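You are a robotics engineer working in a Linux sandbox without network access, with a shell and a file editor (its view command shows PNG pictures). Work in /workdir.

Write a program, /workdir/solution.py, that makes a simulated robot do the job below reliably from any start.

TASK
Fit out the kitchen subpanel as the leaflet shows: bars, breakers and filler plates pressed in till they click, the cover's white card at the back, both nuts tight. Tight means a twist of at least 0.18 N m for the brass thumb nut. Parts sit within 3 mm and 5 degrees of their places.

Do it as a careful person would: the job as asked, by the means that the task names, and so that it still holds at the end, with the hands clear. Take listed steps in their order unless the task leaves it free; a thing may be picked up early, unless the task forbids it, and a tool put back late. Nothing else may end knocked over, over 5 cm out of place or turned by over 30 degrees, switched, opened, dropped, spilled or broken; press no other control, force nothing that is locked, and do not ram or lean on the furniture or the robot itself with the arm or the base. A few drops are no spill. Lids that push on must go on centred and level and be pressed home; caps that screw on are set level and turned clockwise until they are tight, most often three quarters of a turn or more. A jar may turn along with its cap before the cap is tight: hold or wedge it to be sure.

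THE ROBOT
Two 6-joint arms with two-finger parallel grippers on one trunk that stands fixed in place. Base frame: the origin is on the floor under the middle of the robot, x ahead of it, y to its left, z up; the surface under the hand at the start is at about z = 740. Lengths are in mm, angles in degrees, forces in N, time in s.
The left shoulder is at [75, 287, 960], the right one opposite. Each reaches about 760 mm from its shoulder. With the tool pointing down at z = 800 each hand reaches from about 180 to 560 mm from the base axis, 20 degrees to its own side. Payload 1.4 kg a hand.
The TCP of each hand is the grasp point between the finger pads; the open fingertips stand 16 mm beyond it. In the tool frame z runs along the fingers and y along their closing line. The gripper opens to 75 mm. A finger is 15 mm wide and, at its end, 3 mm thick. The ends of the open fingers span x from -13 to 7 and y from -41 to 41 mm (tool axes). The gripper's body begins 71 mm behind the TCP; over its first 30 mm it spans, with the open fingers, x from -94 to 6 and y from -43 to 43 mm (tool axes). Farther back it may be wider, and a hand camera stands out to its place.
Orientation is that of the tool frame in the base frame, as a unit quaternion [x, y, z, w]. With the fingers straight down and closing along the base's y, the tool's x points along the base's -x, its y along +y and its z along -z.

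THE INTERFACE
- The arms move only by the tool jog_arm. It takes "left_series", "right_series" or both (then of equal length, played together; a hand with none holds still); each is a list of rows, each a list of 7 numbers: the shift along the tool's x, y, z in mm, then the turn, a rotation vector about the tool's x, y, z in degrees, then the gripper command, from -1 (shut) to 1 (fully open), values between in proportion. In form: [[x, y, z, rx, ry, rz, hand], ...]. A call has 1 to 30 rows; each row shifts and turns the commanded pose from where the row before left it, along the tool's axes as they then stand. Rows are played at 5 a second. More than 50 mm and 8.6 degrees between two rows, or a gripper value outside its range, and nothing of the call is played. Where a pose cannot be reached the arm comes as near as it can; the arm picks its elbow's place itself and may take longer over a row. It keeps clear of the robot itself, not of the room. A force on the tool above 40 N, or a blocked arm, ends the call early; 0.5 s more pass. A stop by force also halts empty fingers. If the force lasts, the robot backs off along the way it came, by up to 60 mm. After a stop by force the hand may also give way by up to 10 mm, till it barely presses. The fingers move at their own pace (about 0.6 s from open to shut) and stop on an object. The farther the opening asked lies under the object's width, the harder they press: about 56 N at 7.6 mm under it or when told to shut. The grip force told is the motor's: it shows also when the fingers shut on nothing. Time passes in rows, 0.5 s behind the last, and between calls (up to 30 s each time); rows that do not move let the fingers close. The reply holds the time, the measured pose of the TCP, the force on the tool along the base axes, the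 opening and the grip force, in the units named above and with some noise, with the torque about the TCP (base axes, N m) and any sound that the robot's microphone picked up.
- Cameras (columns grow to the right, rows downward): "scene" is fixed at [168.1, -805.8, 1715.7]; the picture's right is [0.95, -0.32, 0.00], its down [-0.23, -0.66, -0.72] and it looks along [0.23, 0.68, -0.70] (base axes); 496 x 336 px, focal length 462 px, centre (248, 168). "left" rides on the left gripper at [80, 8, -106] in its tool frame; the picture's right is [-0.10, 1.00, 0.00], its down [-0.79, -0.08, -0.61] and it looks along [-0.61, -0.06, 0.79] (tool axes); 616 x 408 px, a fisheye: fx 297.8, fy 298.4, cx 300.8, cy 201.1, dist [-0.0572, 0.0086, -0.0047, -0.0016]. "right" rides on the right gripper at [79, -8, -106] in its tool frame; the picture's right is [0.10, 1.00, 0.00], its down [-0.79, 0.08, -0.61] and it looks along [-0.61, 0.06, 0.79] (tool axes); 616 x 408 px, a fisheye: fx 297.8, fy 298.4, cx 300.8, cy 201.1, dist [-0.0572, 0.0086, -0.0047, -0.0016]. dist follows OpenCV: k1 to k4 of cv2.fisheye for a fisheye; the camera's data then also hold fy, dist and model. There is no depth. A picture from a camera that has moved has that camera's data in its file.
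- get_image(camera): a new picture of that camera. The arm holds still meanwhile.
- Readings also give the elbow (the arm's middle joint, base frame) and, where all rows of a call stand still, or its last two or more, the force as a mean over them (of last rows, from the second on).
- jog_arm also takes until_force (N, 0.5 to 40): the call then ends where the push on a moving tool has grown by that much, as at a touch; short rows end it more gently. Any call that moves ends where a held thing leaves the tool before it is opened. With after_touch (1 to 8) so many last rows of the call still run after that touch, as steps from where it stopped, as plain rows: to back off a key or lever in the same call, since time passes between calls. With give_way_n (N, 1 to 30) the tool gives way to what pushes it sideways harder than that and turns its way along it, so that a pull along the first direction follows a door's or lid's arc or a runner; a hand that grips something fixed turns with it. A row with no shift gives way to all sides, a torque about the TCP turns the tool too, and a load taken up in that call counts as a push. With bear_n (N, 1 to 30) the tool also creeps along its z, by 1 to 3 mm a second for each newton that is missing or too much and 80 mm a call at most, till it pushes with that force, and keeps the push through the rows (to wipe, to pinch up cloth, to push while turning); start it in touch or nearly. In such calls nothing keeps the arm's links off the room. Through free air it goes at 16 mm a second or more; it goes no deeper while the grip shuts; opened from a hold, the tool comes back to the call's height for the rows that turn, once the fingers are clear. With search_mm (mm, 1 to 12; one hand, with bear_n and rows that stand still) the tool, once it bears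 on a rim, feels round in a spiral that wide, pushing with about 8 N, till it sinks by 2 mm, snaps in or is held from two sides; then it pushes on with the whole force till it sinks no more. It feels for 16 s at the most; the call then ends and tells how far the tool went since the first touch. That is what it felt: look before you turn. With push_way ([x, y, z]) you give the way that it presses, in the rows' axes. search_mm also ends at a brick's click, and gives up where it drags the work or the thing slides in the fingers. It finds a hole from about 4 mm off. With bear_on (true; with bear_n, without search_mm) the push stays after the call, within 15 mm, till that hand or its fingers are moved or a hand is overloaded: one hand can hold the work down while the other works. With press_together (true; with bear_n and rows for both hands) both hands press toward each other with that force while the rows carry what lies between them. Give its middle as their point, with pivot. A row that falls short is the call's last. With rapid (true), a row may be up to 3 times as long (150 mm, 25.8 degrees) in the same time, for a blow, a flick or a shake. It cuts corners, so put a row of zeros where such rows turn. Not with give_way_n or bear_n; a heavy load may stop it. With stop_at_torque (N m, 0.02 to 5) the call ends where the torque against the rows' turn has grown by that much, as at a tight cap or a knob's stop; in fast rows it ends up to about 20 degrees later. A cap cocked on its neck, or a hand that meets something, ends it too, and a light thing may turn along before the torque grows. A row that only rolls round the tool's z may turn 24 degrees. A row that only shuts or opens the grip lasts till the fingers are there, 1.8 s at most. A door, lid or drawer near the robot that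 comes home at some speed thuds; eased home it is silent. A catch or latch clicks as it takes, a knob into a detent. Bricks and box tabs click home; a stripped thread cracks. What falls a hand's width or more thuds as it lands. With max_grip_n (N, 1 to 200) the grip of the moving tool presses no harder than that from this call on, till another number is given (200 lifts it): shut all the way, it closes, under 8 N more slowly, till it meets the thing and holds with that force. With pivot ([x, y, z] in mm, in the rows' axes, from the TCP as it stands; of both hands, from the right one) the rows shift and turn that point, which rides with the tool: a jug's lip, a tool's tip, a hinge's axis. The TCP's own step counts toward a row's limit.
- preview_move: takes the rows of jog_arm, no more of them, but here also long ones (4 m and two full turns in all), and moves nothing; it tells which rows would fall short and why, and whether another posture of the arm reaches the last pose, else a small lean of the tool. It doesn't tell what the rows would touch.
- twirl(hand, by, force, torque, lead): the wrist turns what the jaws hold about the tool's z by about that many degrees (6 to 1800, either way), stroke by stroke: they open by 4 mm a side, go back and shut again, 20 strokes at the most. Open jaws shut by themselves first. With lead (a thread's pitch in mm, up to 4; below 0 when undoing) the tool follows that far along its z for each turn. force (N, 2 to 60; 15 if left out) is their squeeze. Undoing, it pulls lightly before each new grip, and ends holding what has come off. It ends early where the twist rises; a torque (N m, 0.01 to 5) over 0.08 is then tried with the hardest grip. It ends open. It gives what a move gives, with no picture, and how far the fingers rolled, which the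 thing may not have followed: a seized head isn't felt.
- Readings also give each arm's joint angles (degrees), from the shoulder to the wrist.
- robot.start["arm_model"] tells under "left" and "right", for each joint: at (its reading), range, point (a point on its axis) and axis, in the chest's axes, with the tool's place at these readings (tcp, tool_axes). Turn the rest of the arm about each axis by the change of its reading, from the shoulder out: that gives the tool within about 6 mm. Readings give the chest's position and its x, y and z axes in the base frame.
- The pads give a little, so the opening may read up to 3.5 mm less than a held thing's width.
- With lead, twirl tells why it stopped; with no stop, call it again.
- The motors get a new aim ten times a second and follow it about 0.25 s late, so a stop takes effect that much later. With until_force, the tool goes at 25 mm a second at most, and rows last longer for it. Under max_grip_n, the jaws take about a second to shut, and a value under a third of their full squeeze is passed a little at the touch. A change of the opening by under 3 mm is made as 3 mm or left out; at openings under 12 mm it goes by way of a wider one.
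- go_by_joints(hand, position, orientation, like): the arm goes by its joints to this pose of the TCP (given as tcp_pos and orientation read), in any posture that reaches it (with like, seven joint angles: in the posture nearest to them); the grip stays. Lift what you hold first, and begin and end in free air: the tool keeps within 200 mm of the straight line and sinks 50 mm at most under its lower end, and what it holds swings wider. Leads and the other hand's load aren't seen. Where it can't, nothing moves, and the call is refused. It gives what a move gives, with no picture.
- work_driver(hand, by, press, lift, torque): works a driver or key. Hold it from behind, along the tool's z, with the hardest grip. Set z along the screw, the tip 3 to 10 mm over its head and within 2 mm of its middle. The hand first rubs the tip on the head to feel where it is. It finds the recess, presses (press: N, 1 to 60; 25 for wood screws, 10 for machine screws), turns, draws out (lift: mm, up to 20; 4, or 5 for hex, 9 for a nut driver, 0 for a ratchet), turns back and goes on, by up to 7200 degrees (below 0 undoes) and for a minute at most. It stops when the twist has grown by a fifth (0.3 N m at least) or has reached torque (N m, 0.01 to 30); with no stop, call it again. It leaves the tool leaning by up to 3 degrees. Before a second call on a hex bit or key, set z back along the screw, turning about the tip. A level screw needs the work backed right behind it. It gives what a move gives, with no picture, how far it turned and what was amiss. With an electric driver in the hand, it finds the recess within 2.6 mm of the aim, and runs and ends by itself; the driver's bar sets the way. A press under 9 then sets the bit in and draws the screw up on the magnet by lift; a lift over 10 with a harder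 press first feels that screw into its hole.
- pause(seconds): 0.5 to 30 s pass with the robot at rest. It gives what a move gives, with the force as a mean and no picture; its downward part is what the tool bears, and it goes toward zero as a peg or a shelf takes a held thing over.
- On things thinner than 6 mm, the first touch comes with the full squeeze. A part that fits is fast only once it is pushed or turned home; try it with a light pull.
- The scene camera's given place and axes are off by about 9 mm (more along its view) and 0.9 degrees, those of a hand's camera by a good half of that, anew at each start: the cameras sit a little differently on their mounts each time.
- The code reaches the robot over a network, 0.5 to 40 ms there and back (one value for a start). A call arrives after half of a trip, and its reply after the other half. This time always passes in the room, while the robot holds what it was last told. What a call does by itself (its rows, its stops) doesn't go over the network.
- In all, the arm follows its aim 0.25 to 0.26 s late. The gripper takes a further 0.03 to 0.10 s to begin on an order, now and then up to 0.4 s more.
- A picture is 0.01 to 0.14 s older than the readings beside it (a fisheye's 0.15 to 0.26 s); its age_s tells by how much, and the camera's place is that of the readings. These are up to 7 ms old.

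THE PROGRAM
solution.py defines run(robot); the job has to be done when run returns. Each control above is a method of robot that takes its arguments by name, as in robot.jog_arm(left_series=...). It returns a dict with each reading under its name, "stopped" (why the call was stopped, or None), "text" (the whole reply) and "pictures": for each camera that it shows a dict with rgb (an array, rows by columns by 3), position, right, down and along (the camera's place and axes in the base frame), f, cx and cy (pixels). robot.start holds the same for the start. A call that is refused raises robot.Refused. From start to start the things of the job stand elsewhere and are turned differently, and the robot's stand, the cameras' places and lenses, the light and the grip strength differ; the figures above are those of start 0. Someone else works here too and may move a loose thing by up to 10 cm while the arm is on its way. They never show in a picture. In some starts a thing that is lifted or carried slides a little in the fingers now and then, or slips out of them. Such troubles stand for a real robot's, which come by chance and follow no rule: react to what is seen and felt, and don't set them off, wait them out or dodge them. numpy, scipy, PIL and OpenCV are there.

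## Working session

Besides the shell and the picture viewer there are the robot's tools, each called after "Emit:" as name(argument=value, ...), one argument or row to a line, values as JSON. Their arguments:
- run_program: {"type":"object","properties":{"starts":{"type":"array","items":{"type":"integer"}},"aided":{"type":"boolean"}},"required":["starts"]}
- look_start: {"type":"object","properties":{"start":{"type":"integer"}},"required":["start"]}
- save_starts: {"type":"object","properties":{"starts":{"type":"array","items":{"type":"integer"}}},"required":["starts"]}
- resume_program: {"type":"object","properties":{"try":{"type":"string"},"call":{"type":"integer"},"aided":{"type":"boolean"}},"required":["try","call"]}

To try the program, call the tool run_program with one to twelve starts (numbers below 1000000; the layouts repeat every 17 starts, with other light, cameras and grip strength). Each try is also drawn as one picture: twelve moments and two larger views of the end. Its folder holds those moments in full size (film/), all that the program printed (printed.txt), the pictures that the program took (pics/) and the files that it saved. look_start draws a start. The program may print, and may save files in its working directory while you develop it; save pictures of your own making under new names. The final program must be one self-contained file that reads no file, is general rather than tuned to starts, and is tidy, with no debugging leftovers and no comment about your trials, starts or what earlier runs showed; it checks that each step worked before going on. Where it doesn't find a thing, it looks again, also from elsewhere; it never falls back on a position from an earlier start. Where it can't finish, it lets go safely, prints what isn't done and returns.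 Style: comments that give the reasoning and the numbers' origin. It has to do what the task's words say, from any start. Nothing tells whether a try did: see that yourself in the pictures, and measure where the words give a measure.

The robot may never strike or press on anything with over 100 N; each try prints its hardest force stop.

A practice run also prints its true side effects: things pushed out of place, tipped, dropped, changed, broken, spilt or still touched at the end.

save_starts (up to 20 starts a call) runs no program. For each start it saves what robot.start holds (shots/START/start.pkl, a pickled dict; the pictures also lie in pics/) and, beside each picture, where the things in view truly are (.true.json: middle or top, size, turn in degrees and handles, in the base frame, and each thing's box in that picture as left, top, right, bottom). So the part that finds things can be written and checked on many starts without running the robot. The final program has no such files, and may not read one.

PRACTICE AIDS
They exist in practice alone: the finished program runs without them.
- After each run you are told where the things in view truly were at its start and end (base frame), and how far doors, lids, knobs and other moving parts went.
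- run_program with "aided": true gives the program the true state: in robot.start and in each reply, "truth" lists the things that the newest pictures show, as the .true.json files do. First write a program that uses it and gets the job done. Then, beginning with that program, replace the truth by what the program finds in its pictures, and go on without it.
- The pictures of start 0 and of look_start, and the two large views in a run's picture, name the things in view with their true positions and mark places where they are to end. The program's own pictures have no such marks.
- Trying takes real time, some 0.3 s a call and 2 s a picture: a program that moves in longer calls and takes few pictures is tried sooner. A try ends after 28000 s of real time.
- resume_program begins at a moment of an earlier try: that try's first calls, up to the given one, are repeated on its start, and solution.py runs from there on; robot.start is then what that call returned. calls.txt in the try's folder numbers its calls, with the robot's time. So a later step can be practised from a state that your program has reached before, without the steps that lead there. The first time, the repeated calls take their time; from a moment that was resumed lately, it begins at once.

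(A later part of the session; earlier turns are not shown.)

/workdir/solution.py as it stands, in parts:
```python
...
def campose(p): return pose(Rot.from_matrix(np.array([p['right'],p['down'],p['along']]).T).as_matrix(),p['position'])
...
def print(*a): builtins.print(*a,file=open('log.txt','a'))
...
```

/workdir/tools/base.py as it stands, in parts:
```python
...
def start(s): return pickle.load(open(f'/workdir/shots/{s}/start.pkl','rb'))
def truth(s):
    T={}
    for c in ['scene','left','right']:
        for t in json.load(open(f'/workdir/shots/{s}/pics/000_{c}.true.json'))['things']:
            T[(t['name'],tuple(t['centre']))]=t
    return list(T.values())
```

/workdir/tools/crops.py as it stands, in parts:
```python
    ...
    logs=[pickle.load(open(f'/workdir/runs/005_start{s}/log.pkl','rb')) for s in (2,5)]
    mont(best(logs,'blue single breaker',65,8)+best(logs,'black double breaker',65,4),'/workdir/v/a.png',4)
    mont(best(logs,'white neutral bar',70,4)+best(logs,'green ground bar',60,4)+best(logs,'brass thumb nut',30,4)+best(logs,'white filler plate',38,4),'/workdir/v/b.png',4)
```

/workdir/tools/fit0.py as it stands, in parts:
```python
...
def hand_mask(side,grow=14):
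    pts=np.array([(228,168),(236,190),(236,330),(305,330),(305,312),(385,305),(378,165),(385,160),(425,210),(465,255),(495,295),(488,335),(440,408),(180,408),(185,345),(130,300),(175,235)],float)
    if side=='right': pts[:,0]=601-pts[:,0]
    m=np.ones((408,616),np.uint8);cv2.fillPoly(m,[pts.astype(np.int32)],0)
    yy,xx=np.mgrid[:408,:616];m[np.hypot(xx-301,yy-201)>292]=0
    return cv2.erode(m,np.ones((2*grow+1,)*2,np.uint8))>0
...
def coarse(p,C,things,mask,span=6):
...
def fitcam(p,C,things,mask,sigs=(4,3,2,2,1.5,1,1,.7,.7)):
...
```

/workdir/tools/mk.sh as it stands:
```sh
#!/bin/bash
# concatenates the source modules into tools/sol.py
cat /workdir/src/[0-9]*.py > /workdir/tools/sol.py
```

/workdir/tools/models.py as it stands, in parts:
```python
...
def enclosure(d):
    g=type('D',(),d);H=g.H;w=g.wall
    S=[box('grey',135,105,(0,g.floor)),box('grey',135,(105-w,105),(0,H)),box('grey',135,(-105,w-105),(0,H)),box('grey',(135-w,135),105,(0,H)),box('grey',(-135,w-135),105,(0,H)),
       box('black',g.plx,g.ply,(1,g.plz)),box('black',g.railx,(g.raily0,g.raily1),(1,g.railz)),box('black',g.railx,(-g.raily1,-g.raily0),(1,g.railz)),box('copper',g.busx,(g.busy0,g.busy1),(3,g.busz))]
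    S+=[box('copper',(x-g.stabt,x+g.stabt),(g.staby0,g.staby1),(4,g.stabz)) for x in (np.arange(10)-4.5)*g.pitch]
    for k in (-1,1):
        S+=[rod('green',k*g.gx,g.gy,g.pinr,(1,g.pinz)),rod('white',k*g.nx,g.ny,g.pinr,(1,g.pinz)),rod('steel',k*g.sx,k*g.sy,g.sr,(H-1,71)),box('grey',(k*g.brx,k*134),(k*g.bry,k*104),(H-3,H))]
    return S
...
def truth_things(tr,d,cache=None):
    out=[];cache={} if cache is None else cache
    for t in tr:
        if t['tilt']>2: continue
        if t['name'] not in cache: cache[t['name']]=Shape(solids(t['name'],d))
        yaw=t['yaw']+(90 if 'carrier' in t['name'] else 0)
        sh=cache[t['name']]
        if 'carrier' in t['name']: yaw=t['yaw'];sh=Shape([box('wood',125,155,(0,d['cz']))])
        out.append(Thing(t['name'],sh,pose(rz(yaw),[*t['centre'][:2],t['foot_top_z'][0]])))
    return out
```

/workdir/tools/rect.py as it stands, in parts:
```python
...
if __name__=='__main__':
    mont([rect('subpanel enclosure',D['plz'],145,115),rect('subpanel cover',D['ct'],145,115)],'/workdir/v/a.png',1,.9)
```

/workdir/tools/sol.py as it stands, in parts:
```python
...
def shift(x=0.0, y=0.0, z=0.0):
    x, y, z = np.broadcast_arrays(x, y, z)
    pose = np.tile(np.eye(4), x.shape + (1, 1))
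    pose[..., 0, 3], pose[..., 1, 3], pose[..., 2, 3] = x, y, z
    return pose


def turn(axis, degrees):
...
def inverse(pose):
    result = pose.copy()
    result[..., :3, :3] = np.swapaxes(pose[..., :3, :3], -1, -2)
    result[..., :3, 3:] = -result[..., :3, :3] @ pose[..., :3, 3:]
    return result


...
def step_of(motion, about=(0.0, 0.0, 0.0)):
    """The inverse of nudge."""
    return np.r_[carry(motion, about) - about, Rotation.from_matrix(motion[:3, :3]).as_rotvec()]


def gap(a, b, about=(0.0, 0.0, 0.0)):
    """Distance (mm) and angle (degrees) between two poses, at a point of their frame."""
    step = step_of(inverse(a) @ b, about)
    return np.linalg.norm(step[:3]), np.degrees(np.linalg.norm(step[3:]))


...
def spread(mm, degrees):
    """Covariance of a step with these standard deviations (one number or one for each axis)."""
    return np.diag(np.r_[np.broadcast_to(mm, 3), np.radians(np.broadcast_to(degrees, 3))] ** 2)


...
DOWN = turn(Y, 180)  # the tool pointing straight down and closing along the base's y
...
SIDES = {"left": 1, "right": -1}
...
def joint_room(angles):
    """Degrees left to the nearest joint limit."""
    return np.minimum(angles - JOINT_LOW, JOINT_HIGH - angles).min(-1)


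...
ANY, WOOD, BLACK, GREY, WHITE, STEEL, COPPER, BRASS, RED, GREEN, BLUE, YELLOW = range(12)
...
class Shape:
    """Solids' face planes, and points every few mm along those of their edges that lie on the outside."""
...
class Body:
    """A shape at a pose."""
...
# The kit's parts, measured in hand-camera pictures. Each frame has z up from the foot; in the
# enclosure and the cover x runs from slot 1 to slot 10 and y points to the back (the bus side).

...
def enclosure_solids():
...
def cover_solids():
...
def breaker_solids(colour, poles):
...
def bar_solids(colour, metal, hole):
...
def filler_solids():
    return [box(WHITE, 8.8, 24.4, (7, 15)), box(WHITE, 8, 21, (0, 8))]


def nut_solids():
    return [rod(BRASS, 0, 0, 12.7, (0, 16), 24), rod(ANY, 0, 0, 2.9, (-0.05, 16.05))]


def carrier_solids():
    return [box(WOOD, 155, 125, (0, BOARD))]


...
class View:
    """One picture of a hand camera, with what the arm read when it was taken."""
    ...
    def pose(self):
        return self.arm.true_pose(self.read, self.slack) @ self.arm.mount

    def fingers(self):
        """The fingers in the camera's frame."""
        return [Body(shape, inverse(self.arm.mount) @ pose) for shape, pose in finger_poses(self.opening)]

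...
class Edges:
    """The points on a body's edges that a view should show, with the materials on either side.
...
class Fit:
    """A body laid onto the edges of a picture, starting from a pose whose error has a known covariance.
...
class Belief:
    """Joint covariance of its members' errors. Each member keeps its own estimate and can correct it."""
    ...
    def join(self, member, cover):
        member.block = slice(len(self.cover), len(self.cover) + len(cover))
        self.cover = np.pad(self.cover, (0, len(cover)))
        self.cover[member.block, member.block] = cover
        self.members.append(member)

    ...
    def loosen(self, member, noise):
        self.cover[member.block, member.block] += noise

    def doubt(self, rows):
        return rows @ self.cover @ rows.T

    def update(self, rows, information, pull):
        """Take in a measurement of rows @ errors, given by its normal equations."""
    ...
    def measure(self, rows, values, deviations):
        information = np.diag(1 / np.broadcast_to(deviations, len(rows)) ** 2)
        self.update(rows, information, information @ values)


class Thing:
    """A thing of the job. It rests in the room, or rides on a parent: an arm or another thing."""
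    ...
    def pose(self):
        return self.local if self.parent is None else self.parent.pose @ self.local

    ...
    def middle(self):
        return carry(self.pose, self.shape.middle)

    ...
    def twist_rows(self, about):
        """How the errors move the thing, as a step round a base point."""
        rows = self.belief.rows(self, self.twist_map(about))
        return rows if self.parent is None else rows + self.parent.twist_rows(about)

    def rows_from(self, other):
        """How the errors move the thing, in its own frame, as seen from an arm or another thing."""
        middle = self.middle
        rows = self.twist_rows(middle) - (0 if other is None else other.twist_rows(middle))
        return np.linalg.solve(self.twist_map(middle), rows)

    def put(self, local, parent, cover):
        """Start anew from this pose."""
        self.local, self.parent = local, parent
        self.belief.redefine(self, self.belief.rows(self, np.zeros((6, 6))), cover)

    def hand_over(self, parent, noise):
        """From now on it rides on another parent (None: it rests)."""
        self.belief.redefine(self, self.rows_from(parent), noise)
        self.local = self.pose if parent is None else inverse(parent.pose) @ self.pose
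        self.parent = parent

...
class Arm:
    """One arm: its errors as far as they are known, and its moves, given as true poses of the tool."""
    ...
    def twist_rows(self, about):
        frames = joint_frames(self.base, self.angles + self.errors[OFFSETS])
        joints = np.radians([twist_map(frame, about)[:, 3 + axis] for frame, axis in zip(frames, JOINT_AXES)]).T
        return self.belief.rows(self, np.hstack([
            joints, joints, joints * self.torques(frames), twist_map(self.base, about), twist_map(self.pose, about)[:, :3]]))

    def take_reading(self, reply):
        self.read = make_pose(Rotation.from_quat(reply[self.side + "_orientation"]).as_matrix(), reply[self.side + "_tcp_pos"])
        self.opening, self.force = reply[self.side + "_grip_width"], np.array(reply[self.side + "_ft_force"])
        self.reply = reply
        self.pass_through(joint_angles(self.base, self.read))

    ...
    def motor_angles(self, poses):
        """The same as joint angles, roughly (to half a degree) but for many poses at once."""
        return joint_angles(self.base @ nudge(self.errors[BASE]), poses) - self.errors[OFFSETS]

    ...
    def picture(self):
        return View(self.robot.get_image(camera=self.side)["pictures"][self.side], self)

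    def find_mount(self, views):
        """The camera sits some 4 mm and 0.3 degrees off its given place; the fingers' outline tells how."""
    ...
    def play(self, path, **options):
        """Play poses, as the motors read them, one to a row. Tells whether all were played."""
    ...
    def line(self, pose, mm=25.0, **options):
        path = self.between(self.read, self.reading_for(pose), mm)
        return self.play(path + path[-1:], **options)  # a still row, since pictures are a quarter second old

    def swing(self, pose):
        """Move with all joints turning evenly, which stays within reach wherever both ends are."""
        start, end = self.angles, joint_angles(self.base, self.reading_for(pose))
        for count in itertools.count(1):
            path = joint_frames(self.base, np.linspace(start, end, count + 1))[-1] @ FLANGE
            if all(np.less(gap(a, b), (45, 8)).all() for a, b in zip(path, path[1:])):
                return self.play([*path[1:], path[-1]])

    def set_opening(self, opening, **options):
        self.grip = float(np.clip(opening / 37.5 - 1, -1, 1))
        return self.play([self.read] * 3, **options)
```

```bash
cd /workdir/src; cat > 70_world.py <<'E'
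# ---------------------------------------------------------------------------------------------
# The work place
# ---------------------------------------------------------------------------------------------

BREAKERS = {"black": BLACK, "red": RED, "yellow": YELLOW, "blue": BLUE, "green": GREEN}
SHAPES = {
    "enclosure": Shape(enclosure_solids()), "cover": Shape(cover_solids()), "carrier": Shape(carrier_solids()),
    "neutral bar": Shape(bar_solids(WHITE, STEEL, 56)), "ground bar": Shape(bar_solids(GREEN, COPPER, 40)),
    "filler": Shape(filler_solids()), "nut": Shape(nut_solids()),
    **{f"{name} breaker": Shape(breaker_solids(colour, 2 if colour == BLACK else 1)) for name, colour in BREAKERS.items()},
}
KIT = ("enclosure", "cover", "carrier", "black breaker", "red breaker", "red breaker", "yellow breaker", "blue breaker",
       "green breaker", "blue breaker", "neutral bar", "ground bar", "nut", "nut", "filler", "filler")


class World:
    """The arms and the things, kept up to date from the pictures."""

    def __init__(self, robot):
        self.robot, self.belief = robot, Belief()
        self.arms = {side: Arm(robot, side, self.belief) for side in SIDES}
        self.things = [Thing(self.belief, name, SHAPES[name]) for name in KIT]
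        self.enclosure, self.cover, self.carrier = self.things[:3]

    def found(self):
        return [thing for thing in self.things if thing.local is not None]

    def fit(self, view, thing, extra=0.0, pose=None):
        camera = inverse(view.pose)
        others = [Body(other.shape, camera @ other.pose) for other in self.found() if other is not thing]
        cover = self.belief.doubt(thing.rows_from(view.arm)) + spread(0.1, 0.05) + extra
        return Fit(view, Body(thing.shape, camera @ (thing.pose if pose is None else pose)), others + view.fingers(), cover)

    def take_in(self, view, things=None):
        """Correct the belief by all things that the view shows, the largest in the picture first."""
        fits, camera = {}, view.pose[:3, 3]
        for thing in sorted(things or self.found(), key=lambda t: np.linalg.norm(t.middle - camera) / t.shape.radius):
            self.belief.loosen(thing, spread(0.05, np.degrees(0.05 / thing.shape.radius)))  # the models' own error
            fit = fits[thing] = self.fit(view, thing)
            if fit.size > 12 and fit.match > 0.3 and fit.surprise < 60:
                self.belief.update(thing.rows_from(view.arm), fit.information, fit.pull)
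        return fits

    def look(self, arm, things=None):
        self.view = arm.picture()
        return self.take_in(self.view, things)


E
cat > ../tools/dev.py <<'E'
import sys,os,pickle,time
sys.path.insert(0,'/workdir/tools')
np.set_printoptions(precision=1,suppress=True,linewidth=190)
TN={'subpanel enclosure':'enclosure','subpanel cover':'cover','breaker carrier':'carrier','black double breaker':'black breaker','white neutral bar':'neutral bar','green ground bar':'ground bar','white filler plate':'filler','brass thumb nut':'nut'}
def tname(n): return TN.get(n,n.replace(' single',''))
_log=None
def log(*a):
    global _log
    if _log is None: _log=open('log.txt','a')
    print(*a,file=_log,flush=True)
def truth_pose(t):
    return shift(*t['centre'][:2],t['foot_top_z'][0])@turn(Z,t['yaw']+(90 if 'carrier' in t['name'] else 0))
def init_truth(w,tr):
    for t in tr:
        if t['tilt']>2 or 'leaflet' in t['name']: continue
        th=next((x for x in w.things if x.name==tname(t['name']) and x.local is None),None)
        if th: th.put(truth_pose(t),None,spread([.5,.5,.3],[.05,.05,.6]))
def draw(w,view,z=2,things=None,fits=None):
    im=cv2.resize(view.image[...,::-1],None,fx=z,fy=z,interpolation=cv2.INTER_CUBIC)
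    im=(255*(np.clip(im,0,255)/255.)**.8).astype(np.uint8);cam=inverse(view.pose)
    B={t:Body(t.shape,cam@t.pose) for t in w.found()}
    for t in things or w.found():
        e=Edges(view,B[t],[b for o,b in B.items() if o is not t]+view.fingers(),3000)
        for x,y in np.rint((e.pixels+.5)*z-.5).astype(int): im[y:y+(z+1)//2,x:x+(z+1)//2]=(255,0,255)
    return im
def bootstrap(w,view):
    arm=view.arm;best=None
    for th in (w.enclosure,w.carrier)+tuple(w.things[3:10]):
        if th.local is None: continue
    import fit0,models,json
    raise SystemExit
E
cat > ../tools/t8.py <<'E'
exec(open('/workdir/tools/sol.py').read());exec(open('/workdir/tools/dev.py').read())
import base,mont
class R: pass
cams=pickle.load(open('/workdir/v/cams.pkl','rb'))
for s in (5,2):
    r=R();r.start=base.start(s);w=World(r);init_truth(w,base.truth(s));L=pickle.load(open(f'/workdir/runs/005_start{s}/log.pkl','rb'));first={}
    for k,e in enumerate(L):
        a=w.arms[e['side']];a.take_reading(e['r']);v=View(e['pic'],a)
        if a.side not in first:
            first[a.side]=1;a.find_mount([v]);d=step_of(cams[s,k]@inverse(v.pose),v.pose[:3,3]);w.belief.measure(a.twist_rows(v.pose[:3,3]),d,np.array([3,3,3,.01,.01,.01]))
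        p0=v.pose;t=time.time();f=w.take_in(v);t=time.time()-t
        F=shift(0,-40,170);d=step_of(inverse(p0@F)@v.pose@F);d[3:]*=57.3
        print(s,k,a.side[0],d,'%.2fs'%t,' '.join('%s:%d/%d/%d'%(th.name[:3],100*x.match,x.size,x.surprise) for th,x in f.items() if x.size>12))
        if (s,k) in((5,10),(5,30)): cv2.imwrite('/workdir/v/%s.png'%'ab'[k>20],draw(w,v))
    for a in w.arms.values(): print(a.errors)
E
../tools/mk.sh; cd ../tools; python t8.py | cut -c1-220 | awk 'NR%2==1'
```

```text
5 0 l [ 0.2  0.6 -1.8 -0.3 -0.2 -0.2] 0.15s enc:67/218/1 cov:71/40/0 car:72/108/2 neu:64/77/3 red:66/187/4 bla:75/70/2 gre:68/89/1 blu:59/14/0 yel:78/80/0 nut:67/37/1 nut:70/42/0
5 2 l [-0.2 -2.5 -0.   0.5 -0.3 -0.1] 0.10s enc:62/220/5 cov:81/117/5 car:84/125/2 bla:77/25/0 neu:74/38/2 red:63/111/1 nut:75/29/1
5 4 l [ 0.5 -0.9 -0.2  0.1  0.1  0. ] 0.12s enc:73/252/2 car:76/108/0 neu:69/112/0 red:79/59/0 bla:71/84/1 blu:69/13/0 nut:70/49/0 nut:61/14/0
5 6 l [ 1.4 -0.2  0.5  0.   0.   0.3] 0.08s enc:72/216/3 car:71/24/7 cov:72/110/1 nut:78/38/0
5 8 l [ 1.2 -0.3 -0.3  0.1  0.4 -0. ] 0.14s enc:70/238/4 cov:70/24/2 car:75/119/1 neu:71/110/0 bla:70/79/2 red:69/188/0 gre:63/102/0 blu:61/39/0 yel:82/87/0 red:49/17/0 nut:69/50/0 nut:63/31/0
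5 10 l [ 0.2  1.5  1.  -0.2 -0.   0.2] 0.09s enc:71/192/6 car:69/43/0 bla:66/91/0 red:69/82/0 nut:70/36/2
5 12 l [ 1.  -0.5 -0.4 -0.1  0.1 -0.5] 0.14s enc:79/221/3 cov:80/114/6 car:79/159/4 neu:67/89/0 bla:70/183/1 red:71/71/1 gre:54/13/0 blu:79/142/0 yel:50/16/0 red:71/122/1 blu:61/131/0 fil:73/20/0 nut:61/38/0
5 14 l [-0.2  0.  -0.3  0.   0.1 -0. ] 0.14s enc:73/239/0 cov:78/248/1 car:86/125/0 bla:71/191/0 neu:62/25/1 red:61/191/1 gre:60/140/1 blu:75/148/0 yel:59/137/1 red:69/128/0 blu:67/128/0 fil:77/41/0 nut:77/27/0 nut:69/22
5 16 l [ 1.3  0.9  0.5 -0.2 -0.1  0.2] 0.10s cov:71/534/4 enc:60/203/7 car:70/48/0 bla:71/80/1 blu:74/58/0 red:63/45/0 blu:60/49/0
5 18 l [-1.8  0.5  1.2 -0.1  0.  -0.3] 0.07s cov:75/508/10
5 20 l [ 0.7 -1.  -0.7  0.2  0.2  0. ] 0.06s cov:78/467/9
5 22 r [-0.7  1.2 -0.6  0.1  0.1  0. ] 0.09s car:84/161/0 enc:72/194/0 neu:70/136/2 blu:55/53/0 red:65/119/1 gre:67/183/2 yel:72/208/2 red:66/179/0 blu:85/180/1 fil:75/69/0 fil:81/83/0 nut:72/37/0 nut:64/47/0
5 24 r [-3.8 -4.3 -2.3  0.1 -0.4 -0.6] 0.10s car:75/137/26 enc:90/50/1 cov:79/107/5 yel:71/88/0 neu:81/135/2 red:68/88/6 blu:58/148/5 gre:73/172/1 blu:74/195/3 bla:44/82/0 red:65/102/0 fil:83/44/0 fil:59/40/1 nut:78/32/3
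5 26 r [ 1.7 -0.6 -1.3 -0.   0.3 -0.1] 0.08s car:85/132/5 enc:83/107/0 neu:70/135/2 gre:68/104/0 yel:65/170/1 red:79/164/1 red:71/69/2 blu:70/164/2 fil:67/87/0 fil:84/91/0 nut:74/39/0 nut:74/47/0
5 28 r [ 2.2 -2.7  1.2  0.3  0.3  0.2] 0.09s car:80/146/17 enc:57/128/4 blu:46/117/1 bla:65/168/5 red:58/82/3 neu:78/122/1 yel:77/140/3 gre:72/144/2 red:74/178/1 fil:58/70/1 nut:85/49/0 nut:69/50/3
5 30 r [-1.7 -1.  -1.7 -0.1 -0.8  0.1] 0.10s car:81/160/19 enc:68/375/6 bla:44/132/2 neu:73/76/10 red:60/120/1 gre:62/144/3 blu:61/175/0 yel:63/172/3 red:64/175/3 blu:80/106/3 fil:77/67/0 fil:87/82/0 nut:72/45/1
5 32 r [-0.3 -0.6  0.2  0.2 -0.1 -0.1] 0.10s car:91/149/1 enc:66/210/0 cov:77/244/1 bla:70/158/3 blu:58/86/0 red:67/166/3 neu:79/94/0 blu:77/73/1 gre:72/193/0 yel:76/106/0 red:77/215/0 nut:80/38/1
5 34 r [-2.4 -1.1 -0.5  0.3 -0.5 -0.1] 0.11s car:85/135/16 enc:51/218/2 cov:61/240/0 bla:76/139/8 blu:63/221/1 red:63/207/2 neu:74/31/2 gre:82/110/0 blu:71/170/1 yel:73/207/1 fil:71/77/0 fil:80/87/1 nut:72/35/0
5 36 r [ 0.2  0.6  0.4 -0.2 -0.2  0.4] 0.10s car:81/150/1 enc:50/167/0 blu:74/140/2 bla:72/212/2 red:71/210/3 blu:82/110/1 neu:71/73/0 yel:78/168/0 gre:73/139/0 red:79/105/2 fil:70/70/0 fil:62/80/0 nut:86/38/0 nut:62/26/
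5 38 r [-0.9  0.7  0.9 -0.2 -0.4  0.1] 0.11s car:64/84/3 enc:74/129/4 yel:65/205/9 neu:63/113/3 cov:64/85/0 red:64/100/7 gre:69/168/0 blu:70/199/2 red:72/164/0 bla:77/196/2 nut:69/22/0
5 40 r [-0.4 -0.7  0.5  0.   0.4 -0.3] 0.09s car:80/106/2 enc:75/254/3 cov:62/159/0 neu:78/136/2 yel:68/42/0 gre:57/149/1 red:77/210/1 bla:71/94/1 nut:80/31/0 nut:56/39/1
5 42 r [-2.7  1.   1.4 -0.1 -0.4 -0.4] 0.11s car:79/86/22 enc:70/165/1 neu:62/96/2 yel:68/205/0 gre:64/201/1 blu:78/74/6 red:71/153/1 red:69/140/2 blu:71/191/4 bla:69/141/2 fil:91/77/0 fil:87/27/3 nut:63/49/0
5 44 r [-2.7 -0.6 -0.6  0.2 -0.2 -0.3] 0.08s car:82/126/14 enc:81/140/0 neu:80/114/1 gre:62/43/1 yel:71/72/7 red:87/63/2 blu:81/45/0 fil:61/84/0 fil:64/76/1 nut:76/39/1 nut:70/39/2
[ 0.2 -0.2  0.1  2.5 -0.3 -0.3  0.   0.  -0.  -0.1 -0.  -0.   0.   0.  -0.   1.2  0.7 -0.  11.3  1.  -2.1 -0.  -0.   0.   0.6 -0.   0.1]
2 0 r [ 0.3  0.6 -0.5 -0.  -0.  -0.2] 0.11s car:79/97/0 enc:81/103/2 red:86/55/1 blu:84/108/2 gre:55/136/2 neu:60/112/5 yel:60/156/1 red:77/215/5 gro:81/131/3 fil:44/88/0 fil:73/68/0 nut:73/50/0 nut:67/38/0
2 2 r [ 0.  -1.4  0.7  0.8  0.2 -0.4] 0.12s car:62/158/10 enc:65/202/8 blu:68/204/22 neu:57/113/12 red:66/209/0 yel:69/207/6 gre:69/166/1 gro:65/126/3 bla:68/153/1 red:72/162/0 fil:66/80/4 fil:51/87/1 nut:63/39/3 nut:61/
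2 4 r [-0.7 -0.5 -1.8  0.2 -0.1  0.3] 0.12s car:64/116/6 enc:61/127/4 blu:65/172/5 red:62/204/2 yel:61/207/3 neu:55/90/1 gre:65/152/0 bla:67/163/1 gro:76/131/0 red:66/155/1 fil:71/86/2 fil:50/85/0 nut:85/39/0 nut:75/36/0
2 6 r [-0.  -1.2  0.8  0.3 -0.5 -0.4] 0.14s car:62/95/4 enc:76/188/10 cov:73/299/27 bla:57/247/6 red:74/221/3 blu:68/206/1 neu:74/19/0 gre:66/25/1 yel:68/207/4 red:67/183/5 gro:81/115/1 fil:69/91/0 fil:71/86/0 nut:83/44/
2 8 r [-0.9 -0.6 -0.6 -0.4 -0.1  0.1] 0.08s car:66/73/0 enc:48/92/5 cov:77/18/1 yel:64/87/3 neu:80/136/12 bla:64/180/3 red:59/133/7 gre:65/180/2 red:73/191/2 nut:82/38/0
2 10 r [ 1.  -0.1 -1.3  0.1 -0.3  0.1] 0.11s car:67/149/4 enc:56/235/4 cov:75/244/5 bla:55/173/4 red:69/172/5 neu:82/85/1 blu:77/135/0 gre:69/111/0 yel:71/145/0 red:62/215/0 gro:81/126/1 fil:74/82/1 fil:67/68/0 nut:88/49
2 12 r [-0.5 -0.7 -1.2 -0.1 -0.3  0.2] 0.13s car:52/99/4 enc:67/152/9 blu:68/123/15 red:63/219/3 bla:67/236/1 yel:61/187/1 neu:70/35/0 gre:64/180/0 red:70/37/0 gro:66/108/0 fil:82/86/1 fil:75/85/1 nut:82/37/5 nut:67/18/5
2 14 r [ 0.5 -0.6 -0.7  0.1  0.2 -0.2] 0.11s car:63/158/3 enc:74/245/1 bla:76/239/4 red:64/212/3 blu:69/154/0 neu:60/39/0 gre:76/166/0 yel:82/62/0 red:72/177/0 gro:69/43/0 fil:75/73/0 fil:83/82/0 nut:58/32/0 nut:69/23/0
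2 16 r [ 1.7  0.7  1.6 -0.3  0.1  0.1] 0.07s car:79/87/4 yel:77/49/3 gre:82/95/1 neu:61/138/5 red:79/116/1 gro:69/132/0 fil:85/12/0 fil:76/21/0 nut:76/48/0 nut:70/38/0
2 18 r [-0.9  1.2  2.4 -0.4 -0.2  0.2] 0.12s car:82/139/20 enc:65/106/1 neu:54/106/8 gro:53/59/4 cov:51/55/6 yel:58/153/3 gre:63/182/1 red:70/165/1 blu:75/146/0 red:70/166/1 bla:63/66/7 fil:87/82/2 fil:76/66/2 nut:57/35/
2 20 r [-0.8 -0.1  1.2 -0.2  0.4 -0.2] 0.10s car:85/92/2 enc:58/214/3 yel:84/136/5 neu:66/122/0 gre:65/206/3 cov:62/111/0 bla:49/43/1 red:74/170/2 gro:68/142/5 fil:71/13/0 nut:81/41/5 nut:70/38/1
2 22 r [ 0.4 -0.8 -1.1  0.1 -0.1  0.3] 0.09s car:58/95/0 enc:75/136/1 neu:54/113/1 yel:72/206/1 gro:75/72/1 gre:61/208/1 blu:67/23/4 red:64/147/1 red:74/109/1 bla:72/208/2 fil:78/51/1 nut:58/38/0
[0.  0.  0.  0.  0.  0.  0.  0.  0.  0.  0.  0.  0.  0.  0.  0.8 0.  0.  0.  0.  0.  0.  0.  0.  0.  0.  0. ]
```

View /workdir/v/b.png

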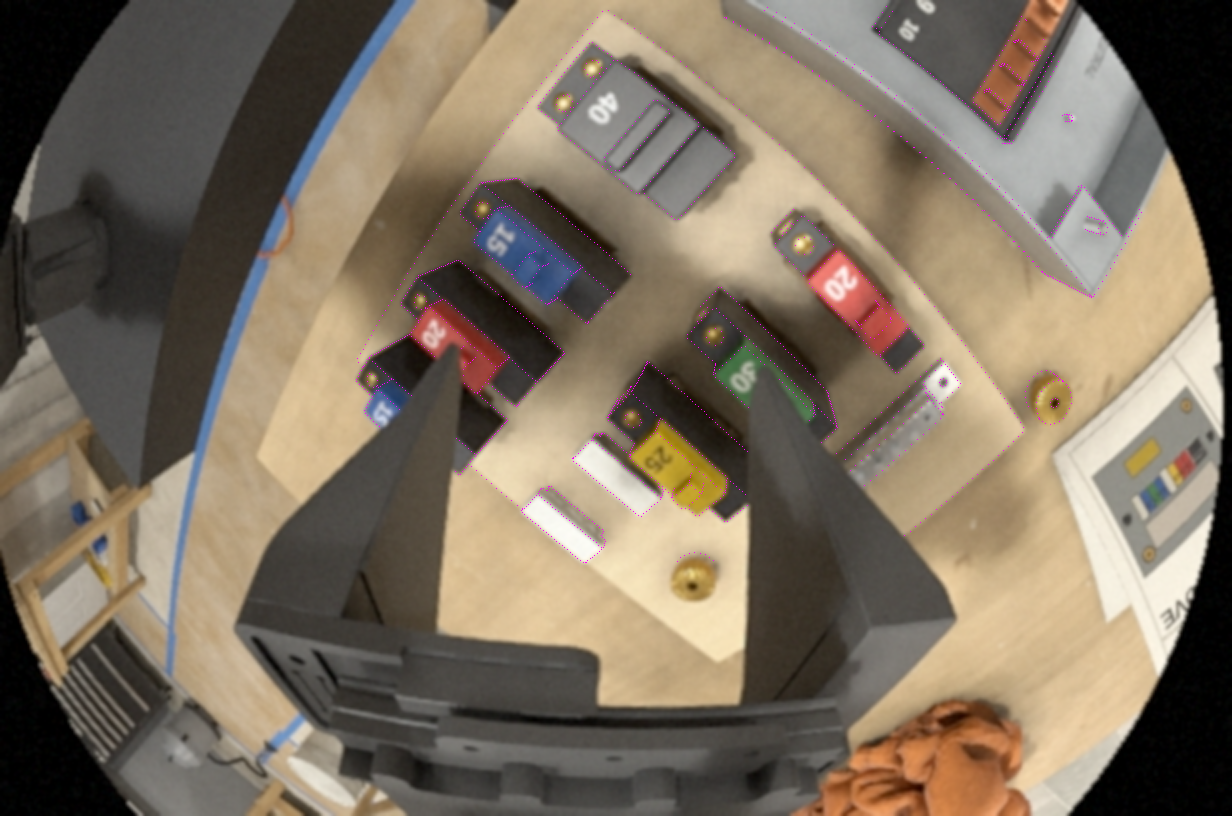

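```bash
cd /workdir/tools; python - <<'E'
from base import *
for s in range(17):
    T=truth(s);e=next(t for t in T if 'enclosure' in t['name']);c=next(t for t in T if 'cover' in t['name']);k=next(t for t in T if 'carrier' in t['name'])
    o=''
    for t in T:
        if 'breaker' in t['name'] and 'carrier' not in t['name'] or 'bar' in t['name']:
            r=np.hypot(t['centre'][0]-60,t['centre'][1]-300)
            if r<520: o+=' %s(%d,%d,y%d,t%d,r%d)'%(t['name'][:9],*t['centre'][:2],t['yaw'],t['tilt'],r)
    print(s,'enc',e['centre'][:2],e['yaw'],'cov',c['centre'][:2],c['yaw'],'car',k['centre'][:2],o)
E
```

```text
0 enc [463.0, 160.0] -96.0 cov [539.0, 494.0] 90.0 car [500.0, -152.0]  black dou(361,-59,y-7,t0,r468)
1 enc [355.0, 49.0] 3.0 cov [388.0, 440.0] -18.0 car [390.0, -215.0]  black dou(295,-127,y-90,t0,r487)
2 enc [364.0, 197.0] -120.0 cov [369.0, 555.0] 75.0 car [389.0, -118.0]  black dou(292,-32,y-89,t0,r405) red singl(402,-20,y-89,t0,r468) red singl(295,-155,y-89,t0,r512) blue sing(210,-90,y-179,t100,r417) green sin(403,-72,y-89,t0,r505)
3 enc [484.0, 159.0] -163.0 cov [493.0, 462.0] 94.0 car [490.0, -215.0] 
4 enc [471.0, 130.0] 8.0 cov [487.0, 421.0] 11.0 car [489.0, -218.0]  black dou(324,-109,y179,t104,r486)
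5 enc [364.0, 141.0] -82.0 cov [406.0, 430.0] -176.0 car [390.0, -165.0]  black dou(295,-77,y-90,t0,r444) red singl(405,-67,y-90,t0,r503) blue sing(295,-145,y-90,t0,r503)
6 enc [366.0, 122.0] -85.0 cov [438.0, 499.0] -78.0 car [390.0, -165.0]  black dou(295,-77,y-90,t0,r444) red singl(405,-67,y-90,t0,r503) blue sing(295,-145,y-90,t0,r503)
7 enc [520.0, 284.0] 7.0 cov [483.0, 610.0] -32.0 car [490.0, -65.0]  black dou(329,48,y161,t71,r368) red singl(422,87,y90,t91,r420) blue sing(395,-45,y-90,t0,r480)
8 enc [481.0, 209.0] -49.0 cov [517.0, 570.0] -106.0 car [490.0, -115.0]  black dou(395,-27,y-90,t0,r468) blue sing(395,-95,y-90,t0,r517)
9 enc [408.0, 201.0] 110.0 cov [367.0, 568.0] -75.0 car [390.0, -115.0]  black dou(221,-18,y180,t98,r356) red singl(405,-17,y-90,t0,r468) red singl(295,-150,y-90,t0,r507) blue sing(228,-122,y180,t89,r454) green sin(405,-70,y-90,t0,r505)
10 enc [441.0, 292.0] 24.0 cov [464.0, 626.0] 97.0 car [440.0, -15.0]  black dou(345,73,y-90,t0,r364) red singl(455,83,y-90,t0,r450) red singl(345,-50,y-90,t0,r451) yellow si(455,-23,y-90,t0,r510) blue sing(345,5,y-90,t0,r410) green sin(455,30,y-90,t0,r478) blue sing(345,-105,y-90,t0,r495)
11 enc [424.0, 195.0] -91.0 cov [458.0, 480.0] -4.0 car [440.0, -115.0]  black dou(345,-27,y-90,t0,r433) red singl(419,28,y-100,t0,r450) blue sing(284,-90,y180,t83,r449)
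12 enc [459.0, 303.0] 95.0 cov [453.0, 630.0] 168.0 car [440.0, -15.0]  black dou(279,108,y-180,t75,r291) red singl(455,83,y-90,t0,r450) red singl(345,-50,y-90,t0,r451) yellow si(455,-23,y-90,t0,r510) blue sing(345,5,y-90,t0,r410) green sin(455,30,y-90,t0,r478) blue sing(345,-105,y-90,t0,r495)
13 enc [512.0, 234.0] -86.0 cov [453.0, 597.0] 74.0 car [490.0, -65.0]  black dou(324,84,y124,t97,r341) red singl(505,33,y-90,t0,r518) blue sing(395,-45,y-90,t0,r480)
14 enc [460.0, 316.0] 178.0 cov [461.0, 609.0] 8.0 car [490.0, -15.0]  black dou(347,140,y119,t80,r328) red singl(461,161,y-112,t0,r424) red singl(395,-50,y-90,t0,r484) blue sing(322,51,y180,t79,r361)
15 enc [393.0, 180.0] -8.0 cov [388.0, 515.0] 36.0 car [386.0, -164.0]  black dou(283,-86,y-84,t0,r445) red singl(391,-65,y-84,t0,r492) blue sing(289,-153,y-84,t0,r507)
16 enc [498.0, 238.0] 21.0 cov [481.0, 610.0] -109.0 car [490.0, -65.0]  black dou(395,23,y-90,t0,r434) red singl(505,33,y-90,t0,r518) blue sing(395,-45,y-90,t0,r480)
```

```bash
cd /workdir/tools; python - <<'E'
s=open('dev.py').read()
s=s[:s.index('def bootstrap')]+'''def bootstrap(w,robot):
    import fit0,json
    d=json.load(open('/workdir/v/dim.json'));d.update(floor=2,H=55.5,plz=8.5,railz=14.5,busz=9.3,stabz=17.7,pinz=9.7,cz=9)
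    tr=[t for t in robot.start['truth'] if 'leaflet' not in t['name']];init_truth(w,tr);th=fit0.truth_things(tr,d)
    for side,a in w.arms.items():
        p=dict(robot.start['pictures'][side]);mask=fit0.hand_mask(side,16);C=fit0.coarse(p,fit0.campose(p),th,mask);C,q,n=fit0.fitcam(p,C,th,mask)
        v=View(p,a);a.find_mount([v]);o=v.pose[:3,3]
        w.belief.measure(a.twist_rows(o),step_of(C@inverse(v.pose),o),np.array([3,3,3,.01,.01,.01]));w.take_in(v)
def s6(T):
    d=step_of(T);d[3:]*=57.3;return d
NP=[0]
def see(w,a,tag='',save=False,things=None):
    p0=a.pose;f=w.look(a,things)
    log('  look',tag,s6(inverse(p0)@a.pose),' '.join('%s:%d/%d/%d'%(th.name[:3],100*x.match,x.size,x.surprise) for th,x in f.items() if x.size>12)[:90])
    if save: cv2.imwrite('o%03d_%s.jpg'%(NP[0],tag),draw(w,w.view));NP[0]+=1
    return f
def said(a):
    t=a.reply['text'];return (a.reply['stopped'] or '')+' '+' '.join(l for l in t.split('\\n') if not l.startswith(('left_','right_','t:','chest','truth')))[:260]
def hover(a,p,yaw,pitch=0): return shift(*p)@turn(Z,yaw)@turn(Y,-pitch)@DOWN
def room(a,T): return joint_room(a.motor_angles(T))
def go(a,T):
    if room(a,T)<2: log('UNREACH',T[:3,3],a.motor_angles(T));raise RuntimeError
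    a.swing(T)
def settle(a,T,tol=.6,n=4):
    for _ in range(n):
        if gap(a.pose,T)[0]<tol and gap(a.pose,T)[1]<.6: break
        a.line(T)
'''
open('dev.py','w').write(s)
E
cat > x1.py <<'E'
def pick(w,a,th,G,op,close=0):
    T=lambda h:shift(z=h)@th.pose@G
    a.grip=op/37.5-1;go(a,T(80));see(w,a,'hover');a.line(T(25));see(w,a,'pre',1);settle(a,T(20));a.line(T(0),until_force=12);log('at grasp',s6(inverse(T(0))@a.pose),said(a))
    a.set_opening(close);log('gripped',a.opening,a.reply[a.side+'_grip_force'])
    th.hand_over(a,spread(1.5,2.5));a.line(shift(z=70)@a.pose);see(w,a,'held',1);log('in hand',s6(G@th.local))
def insert(w,a,th,S,off=(0,0),h0=14,press=25,search=0):
    E=w.enclosure
    T=lambda h:E.pose@shift(*off,h)@S@inverse(th.local)
    rel=lambda:s6(inverse(E.pose@S)@th.pose)
    go(a,T(75));see(w,a,'ins75');a.line(T(35));see(w,a,'ins35',1)
    for k in range(4):
        a.line(T(h0+3));see(w,a,'ins',k==0);log(' rel',rel())
        if np.abs(rel()[:2]-off).max()<.6 and np.abs(rel()[3:]).max()<.7: break
    for k in range(16):
        a.play([shift(z=-2)@a.read]*2);log('  down',rel(),a.force,said(a))
        if a.force[2]>press or a.reply['stopped']: break
    see(w,a,'pressed',1);log(' rel',rel())
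    a.play([shift(z=3)@a.read]*2);log('  up',rel(),a.force,said(a))
    a.set_opening(a.opening+14);th.hand_over(E,spread(1,1));a.line(shift(z=50)@a.pose);see(w,a,'done',1);log(' final',rel(),said(a))
def run(robot):
    w=World(robot);bootstrap(w,robot);L,R=w.arms['left'],w.arms['right']
    go(R,hover(R,(300,-350,950),0))
    for p,yaw,pit in (((400,250,930),0,0),((380,100,900),-60,10),((420,300,880),60,0),((450,150,900),-20,25)):
        go(L,hover(L,p,yaw,pit));see(w,L,'cal')
    log(L.errors)
    near=lambda x,y:min(w.found(),key=lambda t:np.hypot(*(t.middle[:2]-(x,y))))
    for (x,y),slot,off in (((455,83),3,(0,0)),((345,5),7,(1.5,0)),((345,-50),5,(0,2.5)),((345,73),1.5,(0,0))):
        th=near(x,y);log('=====',th.name,slot,off)
        S=shift((slot-5.5)*19,0,8.5)
        Gs=[shift(z=43.8+1+16)@turn(Z,k)@DOWN for k in (0,180)]
        G=max(Gs,key=lambda G:min(room(L,th.pose@G),room(L,w.enclosure.pose@S@G)));log('room',room(L,th.pose@G),room(L,w.enclosure.pose@S@G))
        try:
            pick(w,L,th,G,60);insert(w,L,th,S,off,9)
        except RuntimeError: pass
    E=w.enclosure;G=shift(-134,0,55.5)@turn(Z,90)@DOWN
    L.grip=-.3;go(L,shift(z=70)@E.pose@G);see(w,L,'wall');L.line(E.pose@G);L.set_opening(0)
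    for k in range(7):
        L.play([shift(x=-10)@L.read]*2);log('drag',L.pose[:3,3],L.force,said(L))
        if L.reply['stopped']: break
    L.set_opening(25);L.line(shift(z=90)@L.pose)
E
cat > mkx.sh <<'E'
#!/bin/bash
/workdir/tools/mk.sh; cat /workdir/tools/sol.py /workdir/tools/dev.py "$@" > /workdir/solution.py
E
chmod +x mkx.sh; ./mkx.sh x1.py; python -c "
import ast;ast.parse(open('/workdir/solution.py').read())"
```

```text
(no output)
```

Emit:
run_program(
  starts=[10],
  aided=true,
)

```text
start 10: the program crashed; ended at 182 s after 183 calls; force stops 1, the hardest at 48 N; side effects: none; picture: runs/007_start10/film.png
truly, at the start (base frame, mm): subpanel enclosure middle [441.0, 292.0, 775.0], turned 24.0 degrees; subpanel cover middle [464.0, 626.0, 753.0], turned 97.0 degrees; black double breaker middle [345.0, 73.0, 782.0], turned -90.0 degrees; red single breaker middle [455.0, 83.0, 782.0], turned -90.0 degrees; red single breaker middle [345.0, -50.0, 782.0], turned -90.0 degrees; yellow single breaker middle [455.0, -23.0, 782.0], turned -90.0 degrees; blue single breaker middle [345.0, 5.0, 782.0], turned -90.0 degrees; green single breaker middle [455.0, 30.0, 782.0], turned -90.0 degrees; blue single breaker middle [345.0, -105.0, 782.0], turned -90.0 degrees; white neutral bar middle [530.0, 32.0, 761.0], turned -90.0 degrees; green ground bar middle [632.0, -57.0, 751.0], turned 52.0 degrees; white filler plate middle [447.0, -70.0, 756.0], turned -90.0 degrees; white filler plate middle [464.0, -125.0, 756.0], turned -99.0 degrees; brass thumb nut middle [523.0, -110.0, 757.0], turned -90.0 degrees; brass thumb nut middle [613.0, 112.0, 748.0], turned -174.0 degrees; breaker carrier middle [440.0, -15.0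, 748.0], turned -90.0 degrees
truly, at the end (base frame, mm): subpanel enclosure middle [441.0, 292.0, 775.0], turned 24.0 degrees; subpanel cover middle [464.0, 626.0, 753.0], turned 97.0 degrees; black double breaker middle [372.0, 262.0, 783.0], turned 24.0 degrees; red single breaker middle [398.0, 273.0, 782.0], turned 24.0 degrees; red single breaker middle [433.0, 289.0, 782.0], turned 24.0 degrees; yellow single breaker middle [455.0, -23.0, 782.0], turned -90.0 degrees; blue single breaker middle [467.0, 303.0, 783.0], turned 24.0 degrees; green single breaker middle [455.0, 30.0, 782.0], turned -90.0 degrees; blue single breaker middle [345.0, -105.0, 782.0], turned -90.0 degrees; white neutral bar middle [530.0, 32.0, 761.0], turned -90.0 degrees; green ground bar middle [632.0, -57.0, 751.0], turned 52.0 degrees; white filler plate middle [447.0, -70.0, 756.0], turned -90.0 degrees; white filler plate middle [464.0, -125.0, 756.0], turned -99.0 degrees; brass thumb nut middle [523.0, -110.0, 757.0], turned -90.0 degrees; brass thumb nut middle [613.0, 112.0, 748.0], turned -174.0 degrees; breaker carrier middle [440.0, -15.0, 748.0], turned -90.0 degrees
Traceback (most recent call last):
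  File "solution.py", line 947, in run
    L.grip=-.3;go(L,shift(z=70)@E.pose@G);see(w,L,'wall');L.line(E.pose@G);L.set_opening(0)
               ~~^^^^^^^^^^^^^^^^^^^^^^^^
  File "solution.py", line 906, in go
    if room(a,T)<2: log('UNREACH',T[:3,3],a.motor_angles(T));raise RuntimeError
                                                             ^^^^^^^^^^^^^^^^^^
RuntimeError
```

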